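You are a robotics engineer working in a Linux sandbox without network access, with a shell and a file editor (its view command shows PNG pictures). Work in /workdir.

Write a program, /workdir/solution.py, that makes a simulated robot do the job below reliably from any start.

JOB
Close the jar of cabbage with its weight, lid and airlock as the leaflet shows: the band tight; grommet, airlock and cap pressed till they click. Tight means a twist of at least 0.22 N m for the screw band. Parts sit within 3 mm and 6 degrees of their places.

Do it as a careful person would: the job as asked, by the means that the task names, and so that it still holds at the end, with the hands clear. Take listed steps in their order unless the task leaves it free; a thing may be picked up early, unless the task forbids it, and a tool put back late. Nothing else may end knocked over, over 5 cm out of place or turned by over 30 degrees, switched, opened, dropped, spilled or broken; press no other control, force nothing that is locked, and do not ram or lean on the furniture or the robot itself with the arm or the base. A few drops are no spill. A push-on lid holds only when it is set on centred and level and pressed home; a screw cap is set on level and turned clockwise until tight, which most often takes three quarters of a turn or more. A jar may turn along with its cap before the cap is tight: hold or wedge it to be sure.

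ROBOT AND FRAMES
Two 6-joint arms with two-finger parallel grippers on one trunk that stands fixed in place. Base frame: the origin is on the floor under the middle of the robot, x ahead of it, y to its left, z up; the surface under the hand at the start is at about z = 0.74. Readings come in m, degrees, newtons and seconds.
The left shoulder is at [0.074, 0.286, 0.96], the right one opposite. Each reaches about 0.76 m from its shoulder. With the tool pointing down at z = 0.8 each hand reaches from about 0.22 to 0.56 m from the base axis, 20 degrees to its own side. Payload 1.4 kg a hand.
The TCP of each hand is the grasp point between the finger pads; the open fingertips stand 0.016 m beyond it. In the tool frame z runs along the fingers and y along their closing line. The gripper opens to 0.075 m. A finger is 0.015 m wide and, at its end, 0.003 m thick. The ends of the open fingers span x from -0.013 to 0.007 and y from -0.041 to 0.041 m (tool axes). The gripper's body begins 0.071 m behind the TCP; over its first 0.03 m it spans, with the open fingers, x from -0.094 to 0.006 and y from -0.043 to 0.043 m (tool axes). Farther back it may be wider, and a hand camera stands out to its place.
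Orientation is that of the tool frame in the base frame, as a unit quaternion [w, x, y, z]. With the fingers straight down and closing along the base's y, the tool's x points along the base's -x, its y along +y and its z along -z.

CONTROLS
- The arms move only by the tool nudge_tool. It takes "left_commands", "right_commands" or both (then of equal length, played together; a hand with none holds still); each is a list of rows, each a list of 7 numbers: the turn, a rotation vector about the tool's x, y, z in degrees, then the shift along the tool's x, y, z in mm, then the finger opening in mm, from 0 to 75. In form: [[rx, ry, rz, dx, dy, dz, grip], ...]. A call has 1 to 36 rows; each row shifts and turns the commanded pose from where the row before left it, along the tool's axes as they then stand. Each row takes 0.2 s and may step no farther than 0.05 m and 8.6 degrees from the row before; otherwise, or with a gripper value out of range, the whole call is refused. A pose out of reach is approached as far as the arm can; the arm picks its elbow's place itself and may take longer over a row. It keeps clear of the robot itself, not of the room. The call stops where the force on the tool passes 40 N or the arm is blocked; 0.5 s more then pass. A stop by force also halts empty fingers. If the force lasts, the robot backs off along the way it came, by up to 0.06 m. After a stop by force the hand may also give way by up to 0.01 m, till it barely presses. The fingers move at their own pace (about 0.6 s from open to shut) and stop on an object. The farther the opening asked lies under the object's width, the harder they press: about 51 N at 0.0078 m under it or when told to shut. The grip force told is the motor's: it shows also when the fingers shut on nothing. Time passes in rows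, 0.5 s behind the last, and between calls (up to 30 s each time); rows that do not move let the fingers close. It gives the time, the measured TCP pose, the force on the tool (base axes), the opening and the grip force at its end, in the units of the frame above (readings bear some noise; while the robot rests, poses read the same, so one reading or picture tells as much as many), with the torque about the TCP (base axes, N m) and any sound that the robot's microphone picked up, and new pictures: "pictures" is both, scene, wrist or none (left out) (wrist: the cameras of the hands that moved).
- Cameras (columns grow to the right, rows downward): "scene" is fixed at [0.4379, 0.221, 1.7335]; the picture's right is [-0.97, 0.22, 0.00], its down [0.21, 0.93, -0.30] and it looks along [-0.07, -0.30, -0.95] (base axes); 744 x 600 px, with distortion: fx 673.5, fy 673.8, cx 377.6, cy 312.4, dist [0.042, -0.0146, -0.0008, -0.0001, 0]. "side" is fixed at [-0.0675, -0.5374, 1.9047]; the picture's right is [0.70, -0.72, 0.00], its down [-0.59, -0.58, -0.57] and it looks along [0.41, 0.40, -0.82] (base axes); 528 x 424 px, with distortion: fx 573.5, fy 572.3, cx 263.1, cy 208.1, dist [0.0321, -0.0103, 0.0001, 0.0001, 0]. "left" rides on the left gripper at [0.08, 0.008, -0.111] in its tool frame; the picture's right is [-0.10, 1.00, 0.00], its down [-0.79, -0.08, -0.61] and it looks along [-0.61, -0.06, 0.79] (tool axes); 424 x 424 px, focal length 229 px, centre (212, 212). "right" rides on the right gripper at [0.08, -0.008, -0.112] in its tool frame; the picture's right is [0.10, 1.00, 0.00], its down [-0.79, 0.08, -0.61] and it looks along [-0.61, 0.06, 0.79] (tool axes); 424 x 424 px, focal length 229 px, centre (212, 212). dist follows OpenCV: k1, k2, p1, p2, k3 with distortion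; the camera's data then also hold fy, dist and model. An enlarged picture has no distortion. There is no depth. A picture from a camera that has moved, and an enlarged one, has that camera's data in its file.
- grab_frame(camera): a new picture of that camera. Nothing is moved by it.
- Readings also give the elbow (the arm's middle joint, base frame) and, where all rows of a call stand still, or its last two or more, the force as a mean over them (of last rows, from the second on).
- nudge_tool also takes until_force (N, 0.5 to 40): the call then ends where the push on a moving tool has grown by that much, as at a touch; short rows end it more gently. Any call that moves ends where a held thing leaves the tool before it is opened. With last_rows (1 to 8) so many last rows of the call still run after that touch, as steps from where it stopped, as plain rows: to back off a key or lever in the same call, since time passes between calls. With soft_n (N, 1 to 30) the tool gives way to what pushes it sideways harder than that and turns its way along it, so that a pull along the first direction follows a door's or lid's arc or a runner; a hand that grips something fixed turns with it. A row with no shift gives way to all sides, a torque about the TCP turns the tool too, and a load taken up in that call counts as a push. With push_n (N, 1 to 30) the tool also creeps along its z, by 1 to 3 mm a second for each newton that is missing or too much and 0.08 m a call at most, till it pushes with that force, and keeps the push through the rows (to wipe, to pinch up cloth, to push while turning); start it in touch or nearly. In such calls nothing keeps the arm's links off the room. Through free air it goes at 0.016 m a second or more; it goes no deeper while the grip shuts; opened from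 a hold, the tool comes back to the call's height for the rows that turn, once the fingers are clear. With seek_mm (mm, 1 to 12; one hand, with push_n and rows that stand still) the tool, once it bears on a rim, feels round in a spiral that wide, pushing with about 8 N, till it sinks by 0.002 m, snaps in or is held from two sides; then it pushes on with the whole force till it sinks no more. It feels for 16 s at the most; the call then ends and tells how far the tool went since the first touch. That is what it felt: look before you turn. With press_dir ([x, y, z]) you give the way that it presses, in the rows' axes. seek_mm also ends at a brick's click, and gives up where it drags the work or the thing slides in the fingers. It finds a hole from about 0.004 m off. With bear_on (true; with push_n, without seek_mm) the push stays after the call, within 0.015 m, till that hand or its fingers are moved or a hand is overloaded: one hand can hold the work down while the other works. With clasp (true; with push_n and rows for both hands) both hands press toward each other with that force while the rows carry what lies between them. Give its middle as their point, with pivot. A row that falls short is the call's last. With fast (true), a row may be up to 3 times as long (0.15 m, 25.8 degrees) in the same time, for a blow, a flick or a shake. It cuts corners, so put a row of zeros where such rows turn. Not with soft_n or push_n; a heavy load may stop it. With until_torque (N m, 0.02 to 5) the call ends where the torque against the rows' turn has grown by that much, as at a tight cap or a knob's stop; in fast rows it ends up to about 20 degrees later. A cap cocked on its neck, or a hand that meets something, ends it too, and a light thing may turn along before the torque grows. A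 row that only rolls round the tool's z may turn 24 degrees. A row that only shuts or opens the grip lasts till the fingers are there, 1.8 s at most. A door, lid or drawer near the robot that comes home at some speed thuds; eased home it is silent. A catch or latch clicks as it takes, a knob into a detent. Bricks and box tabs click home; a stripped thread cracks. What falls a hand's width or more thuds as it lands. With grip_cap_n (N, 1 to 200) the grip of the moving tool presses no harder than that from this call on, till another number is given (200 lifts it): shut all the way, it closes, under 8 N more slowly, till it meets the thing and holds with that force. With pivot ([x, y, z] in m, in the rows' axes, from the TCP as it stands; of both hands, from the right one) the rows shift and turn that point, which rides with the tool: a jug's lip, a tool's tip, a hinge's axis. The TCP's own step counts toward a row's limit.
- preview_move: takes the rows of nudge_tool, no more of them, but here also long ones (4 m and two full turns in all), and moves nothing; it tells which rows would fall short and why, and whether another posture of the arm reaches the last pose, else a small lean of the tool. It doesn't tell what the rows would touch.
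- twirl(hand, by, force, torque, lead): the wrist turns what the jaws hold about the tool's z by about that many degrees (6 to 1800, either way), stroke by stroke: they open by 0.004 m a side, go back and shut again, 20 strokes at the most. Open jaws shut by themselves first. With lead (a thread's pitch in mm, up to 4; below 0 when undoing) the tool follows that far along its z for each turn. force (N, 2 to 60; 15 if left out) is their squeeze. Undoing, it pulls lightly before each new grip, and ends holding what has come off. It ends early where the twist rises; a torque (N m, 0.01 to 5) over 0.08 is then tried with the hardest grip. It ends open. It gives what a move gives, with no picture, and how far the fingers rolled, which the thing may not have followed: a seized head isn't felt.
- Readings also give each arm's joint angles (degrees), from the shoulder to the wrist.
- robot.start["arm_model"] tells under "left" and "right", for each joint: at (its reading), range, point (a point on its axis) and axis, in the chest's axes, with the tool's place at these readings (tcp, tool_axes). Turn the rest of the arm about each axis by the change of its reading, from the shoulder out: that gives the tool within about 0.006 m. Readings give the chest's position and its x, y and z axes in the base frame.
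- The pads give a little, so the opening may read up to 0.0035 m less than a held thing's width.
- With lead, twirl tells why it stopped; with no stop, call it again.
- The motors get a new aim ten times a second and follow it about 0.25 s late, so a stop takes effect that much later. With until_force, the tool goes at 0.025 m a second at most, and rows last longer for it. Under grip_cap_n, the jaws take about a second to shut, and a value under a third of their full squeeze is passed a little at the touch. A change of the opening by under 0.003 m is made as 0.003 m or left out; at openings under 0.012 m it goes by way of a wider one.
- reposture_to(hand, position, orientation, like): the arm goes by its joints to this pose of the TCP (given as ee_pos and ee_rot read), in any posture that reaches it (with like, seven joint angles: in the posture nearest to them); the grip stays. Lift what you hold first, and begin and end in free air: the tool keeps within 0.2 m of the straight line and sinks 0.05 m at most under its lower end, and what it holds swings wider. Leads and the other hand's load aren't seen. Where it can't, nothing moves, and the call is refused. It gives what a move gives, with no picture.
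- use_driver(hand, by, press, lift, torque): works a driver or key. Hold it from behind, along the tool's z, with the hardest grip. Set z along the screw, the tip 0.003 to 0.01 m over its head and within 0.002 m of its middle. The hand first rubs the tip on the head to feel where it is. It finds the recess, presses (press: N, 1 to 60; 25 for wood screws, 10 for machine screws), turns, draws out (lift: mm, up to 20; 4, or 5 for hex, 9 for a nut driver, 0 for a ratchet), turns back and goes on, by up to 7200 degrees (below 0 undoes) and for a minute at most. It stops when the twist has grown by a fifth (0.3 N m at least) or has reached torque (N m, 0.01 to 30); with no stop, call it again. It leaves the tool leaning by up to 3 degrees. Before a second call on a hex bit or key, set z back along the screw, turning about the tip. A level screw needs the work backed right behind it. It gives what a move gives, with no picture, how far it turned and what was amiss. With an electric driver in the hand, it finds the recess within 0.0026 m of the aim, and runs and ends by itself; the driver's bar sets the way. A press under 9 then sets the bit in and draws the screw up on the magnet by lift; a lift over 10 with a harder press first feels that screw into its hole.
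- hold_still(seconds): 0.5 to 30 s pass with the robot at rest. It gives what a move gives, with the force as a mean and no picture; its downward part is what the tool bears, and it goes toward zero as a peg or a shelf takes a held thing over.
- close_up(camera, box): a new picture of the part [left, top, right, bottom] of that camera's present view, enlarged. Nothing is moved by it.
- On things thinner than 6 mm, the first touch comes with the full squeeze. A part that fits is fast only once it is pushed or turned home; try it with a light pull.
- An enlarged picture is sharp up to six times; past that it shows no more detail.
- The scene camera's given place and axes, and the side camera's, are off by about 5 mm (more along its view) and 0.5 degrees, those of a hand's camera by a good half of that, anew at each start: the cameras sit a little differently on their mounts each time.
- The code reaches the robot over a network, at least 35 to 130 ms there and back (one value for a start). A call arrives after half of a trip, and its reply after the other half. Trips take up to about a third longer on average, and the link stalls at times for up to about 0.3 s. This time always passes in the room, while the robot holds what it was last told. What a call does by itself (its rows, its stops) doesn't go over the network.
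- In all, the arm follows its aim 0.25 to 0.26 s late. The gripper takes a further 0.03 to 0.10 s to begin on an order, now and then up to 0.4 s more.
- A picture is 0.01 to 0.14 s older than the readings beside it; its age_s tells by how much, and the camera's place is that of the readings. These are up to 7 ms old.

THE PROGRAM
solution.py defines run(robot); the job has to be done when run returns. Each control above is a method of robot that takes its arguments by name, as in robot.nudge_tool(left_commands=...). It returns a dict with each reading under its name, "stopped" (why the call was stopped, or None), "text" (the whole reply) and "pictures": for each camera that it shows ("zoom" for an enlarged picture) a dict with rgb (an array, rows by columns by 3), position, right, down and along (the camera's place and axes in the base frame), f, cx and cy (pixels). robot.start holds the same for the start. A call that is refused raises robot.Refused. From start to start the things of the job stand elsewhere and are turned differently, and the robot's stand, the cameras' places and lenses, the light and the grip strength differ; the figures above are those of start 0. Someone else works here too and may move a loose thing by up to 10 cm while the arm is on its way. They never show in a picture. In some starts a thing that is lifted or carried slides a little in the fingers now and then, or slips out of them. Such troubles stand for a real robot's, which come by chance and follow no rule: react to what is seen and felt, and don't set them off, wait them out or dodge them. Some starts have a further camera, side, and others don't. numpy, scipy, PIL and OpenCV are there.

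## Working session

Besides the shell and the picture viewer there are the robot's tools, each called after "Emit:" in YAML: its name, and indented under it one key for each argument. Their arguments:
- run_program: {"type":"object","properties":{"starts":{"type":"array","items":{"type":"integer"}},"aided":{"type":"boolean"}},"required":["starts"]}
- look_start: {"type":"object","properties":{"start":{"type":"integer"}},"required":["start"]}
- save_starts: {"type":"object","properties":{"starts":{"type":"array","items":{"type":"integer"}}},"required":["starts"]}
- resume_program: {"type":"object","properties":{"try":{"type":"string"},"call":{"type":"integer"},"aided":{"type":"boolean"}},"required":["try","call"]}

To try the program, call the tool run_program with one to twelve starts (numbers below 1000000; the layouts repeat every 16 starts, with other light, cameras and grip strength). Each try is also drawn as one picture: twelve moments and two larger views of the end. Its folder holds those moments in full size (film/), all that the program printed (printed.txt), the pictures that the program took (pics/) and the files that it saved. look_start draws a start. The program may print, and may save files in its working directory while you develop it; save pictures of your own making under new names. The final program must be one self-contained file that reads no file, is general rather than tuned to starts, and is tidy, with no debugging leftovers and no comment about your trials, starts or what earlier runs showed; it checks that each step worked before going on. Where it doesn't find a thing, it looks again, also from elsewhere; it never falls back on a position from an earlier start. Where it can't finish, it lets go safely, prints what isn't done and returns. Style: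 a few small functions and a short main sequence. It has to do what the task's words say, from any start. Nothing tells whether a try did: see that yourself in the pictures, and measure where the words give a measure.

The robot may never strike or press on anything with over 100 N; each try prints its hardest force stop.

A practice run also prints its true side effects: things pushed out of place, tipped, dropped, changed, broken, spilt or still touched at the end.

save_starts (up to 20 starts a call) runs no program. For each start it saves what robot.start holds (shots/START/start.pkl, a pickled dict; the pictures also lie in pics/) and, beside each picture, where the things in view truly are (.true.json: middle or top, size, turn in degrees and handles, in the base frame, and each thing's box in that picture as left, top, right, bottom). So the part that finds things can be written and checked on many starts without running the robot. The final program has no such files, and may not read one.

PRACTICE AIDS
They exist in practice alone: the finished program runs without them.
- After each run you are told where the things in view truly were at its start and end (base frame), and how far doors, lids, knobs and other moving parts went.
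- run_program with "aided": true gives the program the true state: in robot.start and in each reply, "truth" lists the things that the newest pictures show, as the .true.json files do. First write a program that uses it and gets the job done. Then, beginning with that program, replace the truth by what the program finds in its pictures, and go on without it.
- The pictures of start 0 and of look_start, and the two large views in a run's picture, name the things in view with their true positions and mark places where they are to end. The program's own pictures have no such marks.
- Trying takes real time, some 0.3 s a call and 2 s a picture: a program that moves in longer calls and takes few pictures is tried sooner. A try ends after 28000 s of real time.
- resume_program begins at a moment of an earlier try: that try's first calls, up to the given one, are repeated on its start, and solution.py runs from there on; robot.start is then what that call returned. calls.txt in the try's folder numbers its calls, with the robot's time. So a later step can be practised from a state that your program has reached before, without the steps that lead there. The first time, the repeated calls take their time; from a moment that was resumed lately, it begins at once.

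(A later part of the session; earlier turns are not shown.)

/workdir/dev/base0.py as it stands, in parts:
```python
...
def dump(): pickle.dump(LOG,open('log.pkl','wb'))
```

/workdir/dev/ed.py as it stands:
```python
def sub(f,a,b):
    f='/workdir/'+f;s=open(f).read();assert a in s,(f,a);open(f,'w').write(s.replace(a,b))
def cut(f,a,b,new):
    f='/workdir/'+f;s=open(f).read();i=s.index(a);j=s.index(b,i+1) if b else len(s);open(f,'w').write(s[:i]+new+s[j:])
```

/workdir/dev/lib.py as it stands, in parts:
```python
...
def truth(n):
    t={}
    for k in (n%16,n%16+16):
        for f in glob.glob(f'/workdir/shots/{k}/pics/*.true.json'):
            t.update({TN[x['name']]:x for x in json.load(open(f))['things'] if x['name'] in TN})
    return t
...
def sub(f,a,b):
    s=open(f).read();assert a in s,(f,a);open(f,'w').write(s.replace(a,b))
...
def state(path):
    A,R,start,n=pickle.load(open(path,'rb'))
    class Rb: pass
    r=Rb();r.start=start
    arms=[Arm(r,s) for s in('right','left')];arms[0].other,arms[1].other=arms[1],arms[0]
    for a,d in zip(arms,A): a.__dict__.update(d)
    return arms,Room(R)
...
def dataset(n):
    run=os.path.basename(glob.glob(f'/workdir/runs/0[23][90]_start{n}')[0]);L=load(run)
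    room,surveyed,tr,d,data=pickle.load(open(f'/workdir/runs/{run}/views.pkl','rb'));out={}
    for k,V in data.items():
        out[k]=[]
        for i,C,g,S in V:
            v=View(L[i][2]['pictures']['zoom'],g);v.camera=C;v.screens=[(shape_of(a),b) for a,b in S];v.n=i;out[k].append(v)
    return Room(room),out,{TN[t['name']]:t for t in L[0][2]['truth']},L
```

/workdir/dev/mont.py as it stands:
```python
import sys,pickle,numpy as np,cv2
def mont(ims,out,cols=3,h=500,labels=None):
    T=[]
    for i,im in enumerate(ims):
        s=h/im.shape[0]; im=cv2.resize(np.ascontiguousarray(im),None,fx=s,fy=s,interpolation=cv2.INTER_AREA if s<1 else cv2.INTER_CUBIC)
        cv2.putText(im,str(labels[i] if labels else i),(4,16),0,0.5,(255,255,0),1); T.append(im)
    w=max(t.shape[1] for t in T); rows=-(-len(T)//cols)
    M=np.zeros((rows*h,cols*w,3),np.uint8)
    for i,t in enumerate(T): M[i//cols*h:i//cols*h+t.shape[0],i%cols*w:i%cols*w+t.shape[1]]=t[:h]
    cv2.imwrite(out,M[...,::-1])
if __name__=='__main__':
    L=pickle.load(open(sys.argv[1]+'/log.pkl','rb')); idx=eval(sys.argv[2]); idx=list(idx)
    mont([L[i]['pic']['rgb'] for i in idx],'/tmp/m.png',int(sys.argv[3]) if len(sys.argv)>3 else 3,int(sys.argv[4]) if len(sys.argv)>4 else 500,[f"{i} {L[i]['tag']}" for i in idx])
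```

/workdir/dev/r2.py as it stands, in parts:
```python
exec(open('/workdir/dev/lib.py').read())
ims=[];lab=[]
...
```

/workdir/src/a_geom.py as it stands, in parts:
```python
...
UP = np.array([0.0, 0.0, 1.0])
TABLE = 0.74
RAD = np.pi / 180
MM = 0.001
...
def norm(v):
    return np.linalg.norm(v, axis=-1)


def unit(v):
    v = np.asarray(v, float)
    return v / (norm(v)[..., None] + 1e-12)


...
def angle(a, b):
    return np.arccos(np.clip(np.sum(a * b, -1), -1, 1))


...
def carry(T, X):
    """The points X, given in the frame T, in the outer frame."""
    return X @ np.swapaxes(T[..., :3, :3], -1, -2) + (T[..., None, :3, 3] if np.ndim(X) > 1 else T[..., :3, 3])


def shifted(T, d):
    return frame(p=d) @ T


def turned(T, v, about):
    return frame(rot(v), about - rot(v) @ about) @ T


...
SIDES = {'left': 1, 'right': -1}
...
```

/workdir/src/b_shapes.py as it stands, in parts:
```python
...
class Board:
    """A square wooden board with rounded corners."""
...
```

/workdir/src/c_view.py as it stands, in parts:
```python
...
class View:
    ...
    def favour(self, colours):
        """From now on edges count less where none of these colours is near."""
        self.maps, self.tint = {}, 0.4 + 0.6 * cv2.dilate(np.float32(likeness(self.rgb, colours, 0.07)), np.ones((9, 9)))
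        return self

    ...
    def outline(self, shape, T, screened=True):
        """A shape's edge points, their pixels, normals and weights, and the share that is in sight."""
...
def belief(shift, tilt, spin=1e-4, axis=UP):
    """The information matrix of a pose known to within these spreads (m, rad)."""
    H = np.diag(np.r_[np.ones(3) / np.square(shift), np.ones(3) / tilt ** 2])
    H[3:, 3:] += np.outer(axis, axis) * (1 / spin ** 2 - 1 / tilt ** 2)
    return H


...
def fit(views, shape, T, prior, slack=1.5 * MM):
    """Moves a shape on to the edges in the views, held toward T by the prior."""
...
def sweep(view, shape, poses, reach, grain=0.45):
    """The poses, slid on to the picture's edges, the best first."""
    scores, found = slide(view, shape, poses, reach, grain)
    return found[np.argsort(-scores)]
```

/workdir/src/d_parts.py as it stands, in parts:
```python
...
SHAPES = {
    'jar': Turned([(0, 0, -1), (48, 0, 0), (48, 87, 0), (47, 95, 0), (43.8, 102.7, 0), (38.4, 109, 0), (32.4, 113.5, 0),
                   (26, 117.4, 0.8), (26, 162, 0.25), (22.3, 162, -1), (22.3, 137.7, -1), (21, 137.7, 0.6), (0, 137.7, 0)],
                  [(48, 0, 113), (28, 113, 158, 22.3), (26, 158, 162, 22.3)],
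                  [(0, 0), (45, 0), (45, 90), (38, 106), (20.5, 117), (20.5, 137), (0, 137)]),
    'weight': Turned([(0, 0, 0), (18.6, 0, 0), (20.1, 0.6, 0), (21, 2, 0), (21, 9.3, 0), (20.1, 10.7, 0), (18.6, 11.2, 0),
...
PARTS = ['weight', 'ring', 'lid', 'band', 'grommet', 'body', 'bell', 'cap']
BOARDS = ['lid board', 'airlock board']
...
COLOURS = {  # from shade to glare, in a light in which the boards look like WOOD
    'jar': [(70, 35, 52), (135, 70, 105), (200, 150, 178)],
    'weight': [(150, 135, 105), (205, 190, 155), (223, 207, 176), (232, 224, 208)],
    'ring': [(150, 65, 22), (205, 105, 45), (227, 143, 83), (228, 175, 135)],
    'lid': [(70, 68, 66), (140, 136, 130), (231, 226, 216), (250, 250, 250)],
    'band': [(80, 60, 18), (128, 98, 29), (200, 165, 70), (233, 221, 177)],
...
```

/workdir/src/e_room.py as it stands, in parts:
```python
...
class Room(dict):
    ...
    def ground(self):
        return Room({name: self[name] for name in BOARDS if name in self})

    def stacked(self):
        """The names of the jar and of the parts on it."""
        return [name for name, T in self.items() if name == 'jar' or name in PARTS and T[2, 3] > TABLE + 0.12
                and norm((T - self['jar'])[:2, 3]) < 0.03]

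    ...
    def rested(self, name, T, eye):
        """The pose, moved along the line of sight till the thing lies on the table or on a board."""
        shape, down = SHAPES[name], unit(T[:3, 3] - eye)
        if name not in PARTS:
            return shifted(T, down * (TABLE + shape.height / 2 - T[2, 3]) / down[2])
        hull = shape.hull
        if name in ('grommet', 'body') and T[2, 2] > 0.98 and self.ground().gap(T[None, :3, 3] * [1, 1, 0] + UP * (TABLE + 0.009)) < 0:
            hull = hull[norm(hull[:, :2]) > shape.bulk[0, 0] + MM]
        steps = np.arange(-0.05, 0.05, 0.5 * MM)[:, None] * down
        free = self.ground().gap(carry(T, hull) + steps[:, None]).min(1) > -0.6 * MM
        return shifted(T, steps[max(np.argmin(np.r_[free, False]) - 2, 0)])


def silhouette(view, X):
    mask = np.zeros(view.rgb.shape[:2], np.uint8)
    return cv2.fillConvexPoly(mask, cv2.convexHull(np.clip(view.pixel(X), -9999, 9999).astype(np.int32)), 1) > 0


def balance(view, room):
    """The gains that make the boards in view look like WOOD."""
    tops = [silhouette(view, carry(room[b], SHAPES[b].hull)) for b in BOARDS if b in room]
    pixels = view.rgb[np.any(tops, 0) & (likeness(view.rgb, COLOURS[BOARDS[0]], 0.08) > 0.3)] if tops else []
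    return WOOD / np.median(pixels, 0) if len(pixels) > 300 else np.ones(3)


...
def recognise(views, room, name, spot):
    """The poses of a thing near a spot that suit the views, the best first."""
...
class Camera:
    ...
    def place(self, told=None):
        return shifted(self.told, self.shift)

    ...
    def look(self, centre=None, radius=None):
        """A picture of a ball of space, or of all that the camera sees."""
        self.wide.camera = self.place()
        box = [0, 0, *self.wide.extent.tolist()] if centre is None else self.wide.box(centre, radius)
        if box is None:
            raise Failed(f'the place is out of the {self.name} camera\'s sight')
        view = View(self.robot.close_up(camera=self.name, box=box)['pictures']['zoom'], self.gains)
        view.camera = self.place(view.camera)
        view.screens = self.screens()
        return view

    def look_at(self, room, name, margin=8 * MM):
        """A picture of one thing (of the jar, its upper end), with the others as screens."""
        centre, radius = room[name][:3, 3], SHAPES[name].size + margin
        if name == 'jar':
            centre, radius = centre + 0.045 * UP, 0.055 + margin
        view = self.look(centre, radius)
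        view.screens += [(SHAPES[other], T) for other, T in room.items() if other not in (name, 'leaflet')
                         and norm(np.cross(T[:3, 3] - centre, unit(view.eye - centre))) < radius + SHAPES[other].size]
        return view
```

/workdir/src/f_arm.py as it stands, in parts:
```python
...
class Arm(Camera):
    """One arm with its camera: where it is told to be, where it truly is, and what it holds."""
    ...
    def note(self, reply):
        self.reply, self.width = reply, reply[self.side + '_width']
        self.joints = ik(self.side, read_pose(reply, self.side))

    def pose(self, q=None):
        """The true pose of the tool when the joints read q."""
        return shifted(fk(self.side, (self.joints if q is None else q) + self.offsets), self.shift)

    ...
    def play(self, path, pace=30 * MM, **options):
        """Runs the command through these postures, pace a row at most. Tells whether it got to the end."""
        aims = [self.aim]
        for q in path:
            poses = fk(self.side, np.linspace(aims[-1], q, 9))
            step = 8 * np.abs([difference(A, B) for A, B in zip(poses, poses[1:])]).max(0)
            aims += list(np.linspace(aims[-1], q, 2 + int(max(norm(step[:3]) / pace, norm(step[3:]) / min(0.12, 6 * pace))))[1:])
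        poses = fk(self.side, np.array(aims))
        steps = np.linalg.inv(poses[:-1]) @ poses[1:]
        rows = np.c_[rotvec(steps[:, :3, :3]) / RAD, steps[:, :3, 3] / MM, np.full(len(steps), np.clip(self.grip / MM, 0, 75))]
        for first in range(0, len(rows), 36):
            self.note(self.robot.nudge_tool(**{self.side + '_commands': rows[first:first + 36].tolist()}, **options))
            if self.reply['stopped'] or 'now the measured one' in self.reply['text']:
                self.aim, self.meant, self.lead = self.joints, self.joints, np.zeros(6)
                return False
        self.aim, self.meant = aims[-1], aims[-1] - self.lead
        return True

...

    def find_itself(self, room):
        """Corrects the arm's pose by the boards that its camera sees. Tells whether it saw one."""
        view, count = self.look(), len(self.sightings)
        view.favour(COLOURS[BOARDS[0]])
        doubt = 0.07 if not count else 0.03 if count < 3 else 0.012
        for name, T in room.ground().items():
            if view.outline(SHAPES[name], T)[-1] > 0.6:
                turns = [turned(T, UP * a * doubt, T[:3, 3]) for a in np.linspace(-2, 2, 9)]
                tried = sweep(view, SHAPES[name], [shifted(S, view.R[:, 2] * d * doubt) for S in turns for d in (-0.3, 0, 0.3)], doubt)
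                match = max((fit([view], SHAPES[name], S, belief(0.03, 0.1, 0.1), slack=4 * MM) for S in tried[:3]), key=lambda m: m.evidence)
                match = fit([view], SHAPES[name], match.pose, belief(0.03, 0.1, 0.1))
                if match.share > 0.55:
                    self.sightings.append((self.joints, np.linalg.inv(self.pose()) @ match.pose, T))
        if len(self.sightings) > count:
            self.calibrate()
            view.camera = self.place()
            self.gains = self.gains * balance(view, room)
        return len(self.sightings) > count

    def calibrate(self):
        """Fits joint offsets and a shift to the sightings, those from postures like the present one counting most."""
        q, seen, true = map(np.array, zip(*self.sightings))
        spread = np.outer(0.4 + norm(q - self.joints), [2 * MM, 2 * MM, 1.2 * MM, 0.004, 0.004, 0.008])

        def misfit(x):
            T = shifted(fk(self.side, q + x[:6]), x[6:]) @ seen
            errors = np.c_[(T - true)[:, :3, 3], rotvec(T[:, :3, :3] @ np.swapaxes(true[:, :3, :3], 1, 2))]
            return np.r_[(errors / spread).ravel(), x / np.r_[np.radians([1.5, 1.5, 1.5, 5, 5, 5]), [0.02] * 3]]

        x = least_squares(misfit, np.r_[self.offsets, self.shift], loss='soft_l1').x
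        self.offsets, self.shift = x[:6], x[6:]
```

View /tmp/m.png

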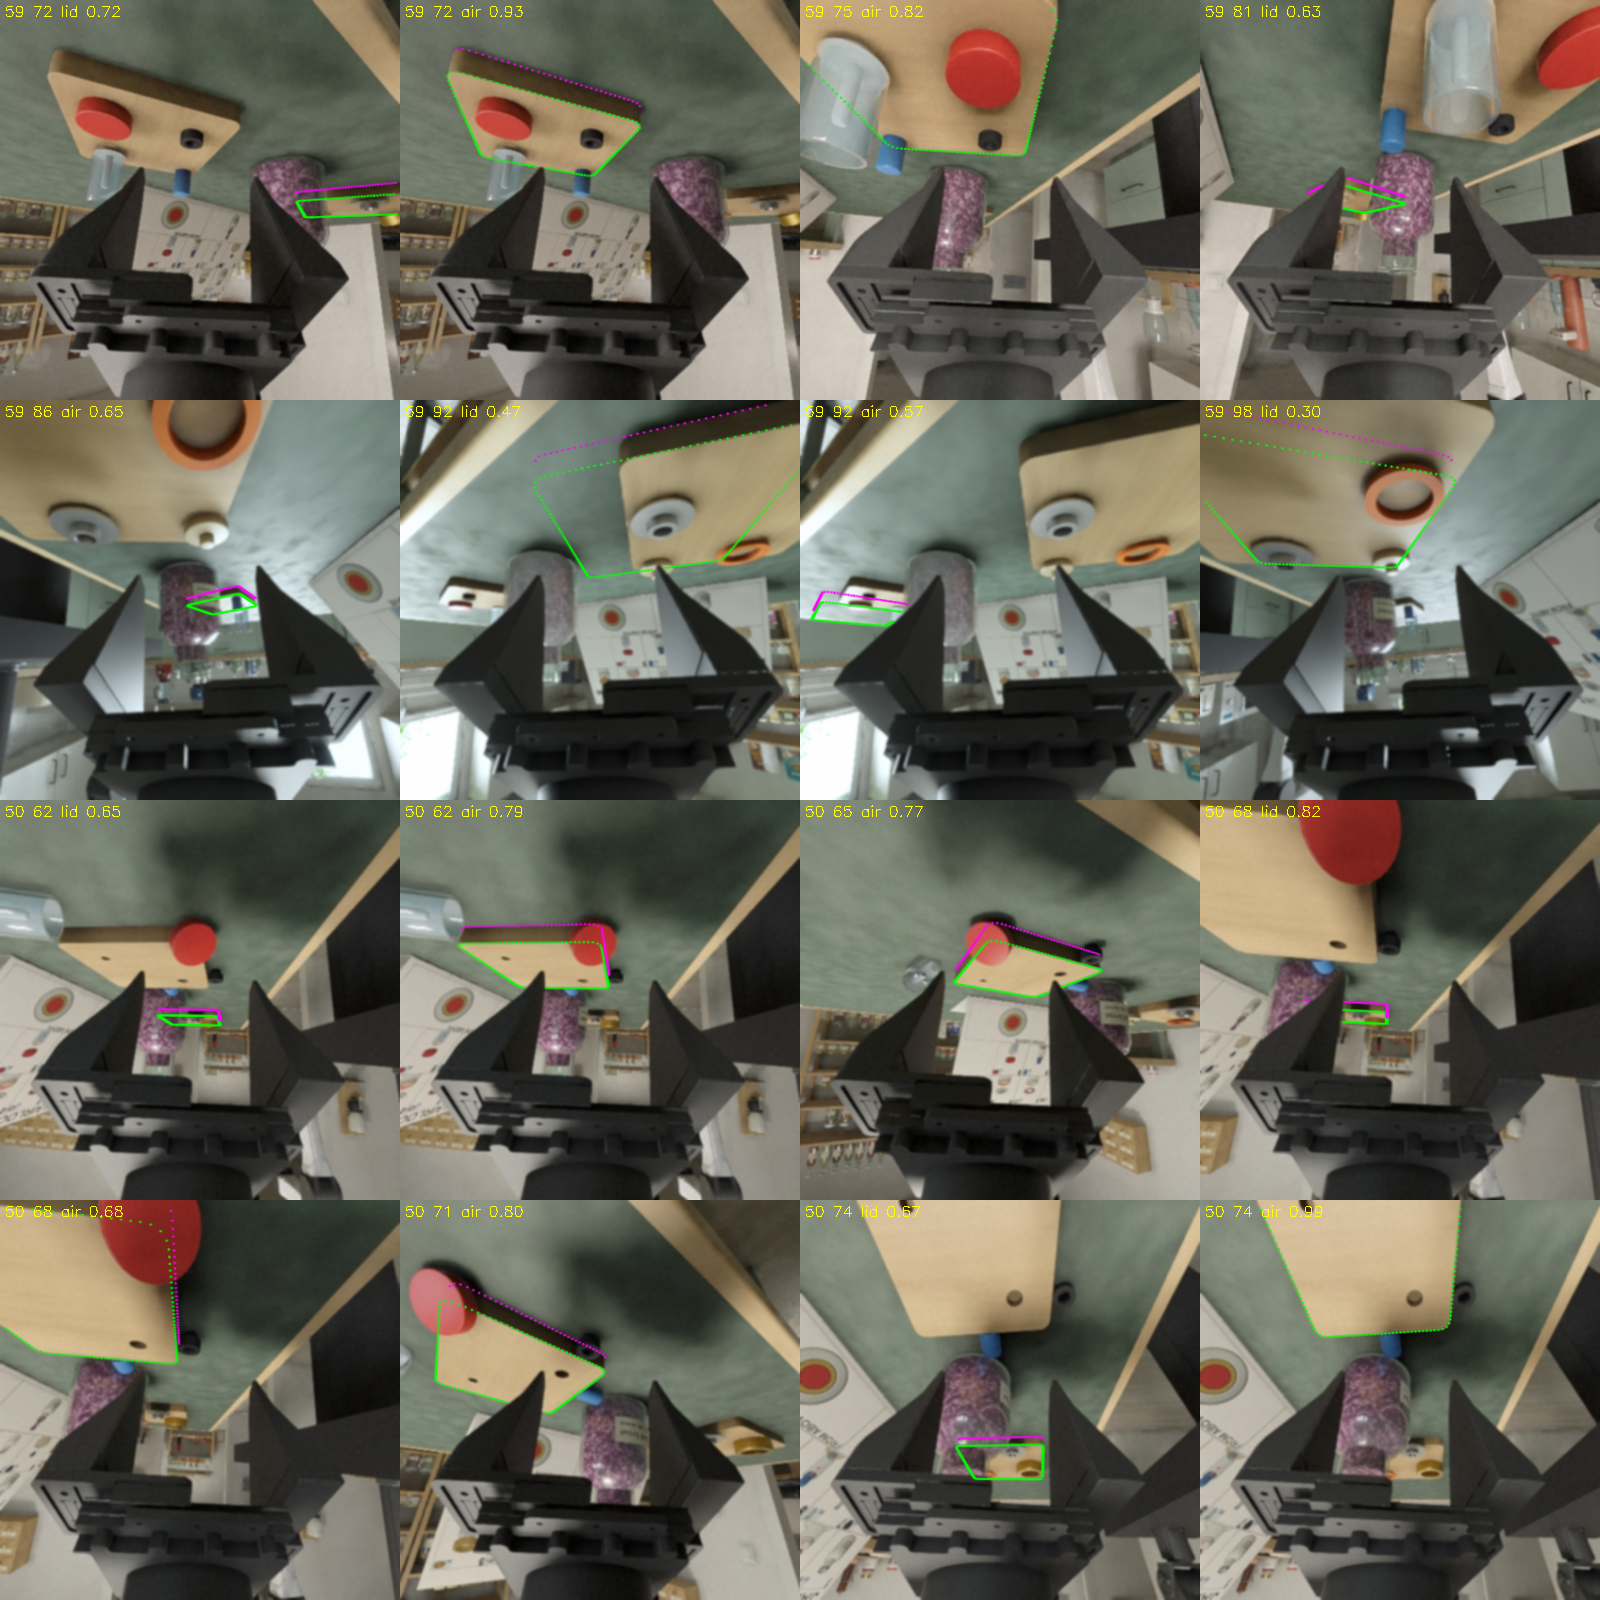

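```bash
cd /workdir; python3 - <<'E'
exec(open('/workdir/dev/ed.py').read())
cut('src/f_arm.py','    def find_itself(','    def calibrate','''    def find_itself(self, room):
        """Corrects the arm's pose by the boards that its camera sees from near by."""
        view, count = self.look().favour(COLOURS[BOARDS[0]]), len(self.sightings)
        view.screens += [(SHAPES[name], T) for name, T in room.items() if name in PARTS + ['jar']]
        doubt = 0.07 if not count else 0.03 if count < 3 else 0.01
        for name, T in room.ground().items():
            board, sight = SHAPES[name], T[:3, 3] - view.eye
            if norm(sight) < 0.5 and unit(sight)[2] < -0.4 and view.outline(board, T)[-1] > 0.45:
                turns = [turned(T, UP * a * doubt, T[:3, 3]) for a in np.linspace(-2, 2, 9)]
                tried = sweep(view, board, [shifted(S, view.R[:, 2] * d * doubt) for S in turns for d in (-0.3, 0, 0.3)], doubt)
                prior = belief(0.4 * doubt, 1.5 * doubt, 1.5 * doubt)
                match = max((fit([view], board, S, prior, slack=4 * MM) for S in tried[:3]), key=lambda m: m.evidence)
                match = fit([view], board, match.pose, prior)
                if match.share > 0.7:
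                    self.sightings.append((self.joints, np.linalg.inv(self.pose()) @ match.pose, T))
        if len(self.sightings) > count:
            self.calibrate()
            view.camera = self.place()
            self.gains = self.gains * balance(view, room)

''')
cut('src/e_room.py','        hull = shape.hull\n','def silhouette','''        hull = shape.hull
        if name in ('grommet', 'body') and T[2, 2] > 0.98 and self.level(T[None, :3, 3]) > TABLE:
            hull = hull[norm(hull[:, :2]) > shape.bulk[0, 0] + MM]
        steps = np.arange(-0.04, 0.04, 0.25 * MM)
        P = carry(T, hull) + steps[:, None, None] * down
        free = (P[..., 2] > self.level(P)).all(1)
        landings = steps[:-1][free[:-1] & ~free[1:]]
        return shifted(T, down * min(landings, key=abs, default=0))


''')
sub('src/e_room.py','    def stacked(self):','''    def level(self, P):
        """The height of the table or board under points; a board's brink counts as table."""
        level = np.full(P.shape[:-1], TABLE)
        for name, T in self.ground().items():
            level[np.abs(carry(np.linalg.inv(T), P)[..., :2]).max(-1) < SHAPES[name].half[0] - 4 * MM] += Board.height
        return level

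    def stacked(self):''')
sub('src/e_room.py',"""if other not in (name, 'leaflet')
""","""if other not in (name, 'leaflet')
""")
E
cat > dev/r3.py <<'E'
exec(open('/workdir/dev/lib.py').read());cv2.setNumThreads(1)
allerr=[]
for n in map(int,sys.argv[1:]):
    room,data,tr,L=dataset(n);tr=truth(n);run=glob.glob(f'/workdir/runs/0[23][90]_start{n}')[0]
    old,_=state(run+'/state_end.pkl')
    class Rb:
        start=L[0][2]
        def close_up(s,**k): return s.r
    rb=Rb();arms={s:Arm(rb,s) for s in SIDES};arms['left'].other,arms['right'].other=arms['right'],arms['left']
    for a in old: arms[a.side].mount=a.mount
    for k in PARTS:
        M=recognise(data[k][:1],room,k,room[k][:3,3]);m=next((m for m in M if abs(angle(m.pose[:3,2],UP)/RAD-tr[k]['tilt'])<7),None)
        if m: room[k]=m.pose
    tag={v.n:(k,v) for k,V in data.items() for v in V[1:]};line=[];new={}
    for i,(nm,kw,r) in enumerate(L):
        if nm=='nudge_tool':
            for a in arms.values(): a.note(r)
        if nm=='close_up' and kw['camera'] in arms:
            a=arms[kw['camera']];rb.r=r
            if kw['box']==[0,0,424,424] and i not in tag: c=len(a.sightings);a.find_itself(room);got=len(a.sightings)-c
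            elif i in tag:
                k=tag[i][0];v=a.look_at(room,k,.025);sh=SHAPES[k];new[i]=(v.camera,a.gains,v.screens)
                T=sweep(v,sh,[room[k]],.025,.25)[0];m=fit([v],sh,room.rested(k,T,v.eye),belief([.005,.005,.001],.02,axis=T[:3,2]))
                f=fit([v],sh,m.pose,belief(.01,.02,axis=T[:3,2]))
                e=norm((m.pose-room[k])[:3,3])/MM;dd=(f.pose-m.pose)[:3,3]@v.R[:,2]/MM;allerr.append((PARTS.index(k),got,e,dd,m.share,f.share))
                if e>4 or m.share<.55: line.append(f'{k}@{i}{a.side[0]}{got} e{e:.0f} d{dd:.0f} {m.share:.2f}')
    print(n,[len(a.sightings) for a in arms.values()],line,flush=True)
    nm=lambda sh: next((k for k,v in SHAPES.items() if v is sh),None) or 2*sh.half
    pickle.dump((dict(room),{i:(C,g,[(nm(a),b) for a,b in S]) for i,(C,g,S) in new.items()}),open(run+'/recal.pkl','wb'))
A=np.array(allerr)
for j,k in enumerate(PARTS):
    B=A[(A[:,0]==j)&(A[:,4]>.5)];print(k,len(B),'err med',np.median(B[:,2]).round(1),'depth by size',np.median(B[:,3]).round(1),B[:,3].std().round(1),'share',np.percentile(B[:,4],[10,50]))
E
export OMP_NUM_THREADS=1 OPENBLAS_NUM_THREADS=1; (python3 dev/r3.py 48 49 50 51 52 53 54 55 > /tmp/r1.txt 2>&1 &  python3 dev/r3.py 56 57 59 60 61 62 63 > /tmp/r2.txt 2>&1; wait); cat /tmp/r1.txt /tmp/r2.txt
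```

```text
48 [6, 11] []
49 [10, 9] ['body@63r1 e1 d-0 0.53', 'grommet@72r0 e4 d0 0.82', 'weight@93l1 e27 d-1 0.14', 'weight@96l1 e29 d-5 0.09']
50 [7, 9] ['cap@63r0 e4 d-0 0.92', 'weight@83l0 e7 d0 0.90', 'weight@86l0 e5 d0 0.90', 'band@95l0 e5 d-0 0.88']
51 [9, 9] ['body@66r0 e4 d1 0.54']
52 [7, 9] ['body@60r0 e33 d2 0.16', 'body@63r0 e30 d-0 0.14', 'lid@86l0 e4 d-0 0.84', 'band@98l0 e5 d-0 0.89']
53 [11, 11] []
54 [10, 10] ['body@57r1 e1 d-0 0.55']
55 [6, 11] ['body@63r1 e2 d-1 0.53', 'bell@81r0 e4 d1 0.79']
weight 14 err med 2.9 depth by size 0.4 0.2 share [0.8  0.85]
ring 16 err med 1.0 depth by size -0.1 0.1 share [0.81 0.84]
lid 16 err med 2.8 depth by size -0.1 0.5 share [0.77 0.88]
band 16 err med 2.6 depth by size 0.0 0.1 share [0.82 0.88]
grommet 16 err med 1.2 depth by size 0.3 0.3 share [0.8  0.87]
body 14 err med 1.9 depth by size -0.2 0.8 share [0.53 0.63]
bell 16 err med 1.6 depth by size 1.1 0.8 share [0.72 0.81]
cap 16 err med 1.6 depth by size 0.3 0.3 share [0.8  0.84]
56 [8, 10] ['body@75r0 e23 d-2 0.19', 'weight@95l0 e5 d5 0.54']
57 [9, 9] ['bell@62r0 e4 d0 0.88', 'weight@82l0 e4 d0 0.85']
59 [7, 11] ['bell@79r0 e4 d0 0.91', 'weight@87l0 e4 d0 0.88']
60 [7, 7] ['body@67r0 e6 d0 0.62', 'weight@94l0 e4 d1 0.81', 'weight@97l0 e5 d0 0.82']
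61 [7, 11] ['band@102l0 e5 d0 0.87']
62 [6, 13] ['bell@75r0 e5 d0 0.85']
63 [8, 11] []
weight 14 err med 2.7 depth by size 0.6 1.4 share [0.64 0.81]
ring 14 err med 1.1 depth by size -0.1 1.0 share [0.82 0.84]
lid 14 err med 1.1 depth by size 0.0 0.5 share [0.84 0.89]
band 14 err med 2.5 depth by size 0.1 0.1 share [0.84 0.89]
grommet 14 err med 0.9 depth by size 0.1 0.2 share [0.81 0.9 ]
body 13 err med 2.0 depth by size 0.0 0.4 share [0.59 0.69]
bell 14 err med 2.4 depth by size 0.4 0.8 share [0.79 0.85]
cap 14 err med 1.2 depth by size 0.2 0.1 share [0.8  0.85]
```

```bash
cd /workdir; ls; ls src dev; wc -l src/*.py dev/*.py
```

```text
__pycache__
dev
pics
runs
shots
solution.py
src
start0
dev:
bad.py
base0.py
bundle.py
common.py
ed.py
fake.py
ik0.py
j1.py
j2.py
j3.py
jumps.py
kin0.py
lib.py
mk.sh
mont.py
obs.py
obs2.py
p1.py
p10.py
p11.py
p12.py
p2.py
p3.py
p4.py
p5.py
p6.py
p7.py
p8.py
p9.py
phys.py
r1.py
r2.py
r3.py
s1.py
s1.sh
s2.py
shapes0.py
show.py
t1.py
t10.py
t11.py
t2.py
t3.py
t4.py
t5.py
t6.py
t7.py
t8.py
t9.py
vis0.py
wrap.py

src:
a_geom.py
b_shapes.py
c_view.py
d_parts.py
e_room.py
f_arm.py
g_plan.py
h_work.py
   142 src/a_geom.py
   183 src/b_shapes.py
   179 src/c_view.py
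    46 src/d_parts.py
   192 src/e_room.py
   203 src/f_arm.py
    97 src/g_plan.py
   181 src/h_work.py
     6 dev/bad.py
    52 dev/base0.py
    28 dev/bundle.py
    26 dev/common.py
     4 dev/ed.py
    14 dev/fake.py
    25 dev/ik0.py
    27 dev/j1.py
    11 dev/j2.py
    27 dev/j3.py
    12 dev/jumps.py
    23 dev/kin0.py
    80 dev/lib.py
    13 dev/mont.py
    13 dev/obs.py
    14 dev/obs2.py
    34 dev/p1.py
    11 dev/p10.py
    21 dev/p11.py
    19 dev/p12.py
    34 dev/p2.py
    17 dev/p3.py
    28 dev/p4.py
    20 dev/p5.py
    34 dev/p6.py
    19 dev/p7.py
    15 dev/p8.py
    14 dev/p9.py
    32 dev/phys.py
    12 dev/r1.py
     9 dev/r2.py
    32 dev/r3.py
    31 dev/s1.py
    18 dev/s2.py
    25 dev/shapes0.py
     7 dev/show.py
    23 dev/t1.py
    24 dev/t10.py
    13 dev/t11.py
     9 dev/t2.py
    35 dev/t3.py
    47 dev/t4.py
    26 dev/t5.py
    17 dev/t6.py
    54 dev/t7.py
    16 dev/t8.py
    10 dev/t9.py
   111 dev/vis0.py
    59 dev/wrap.py
  2474 total
```

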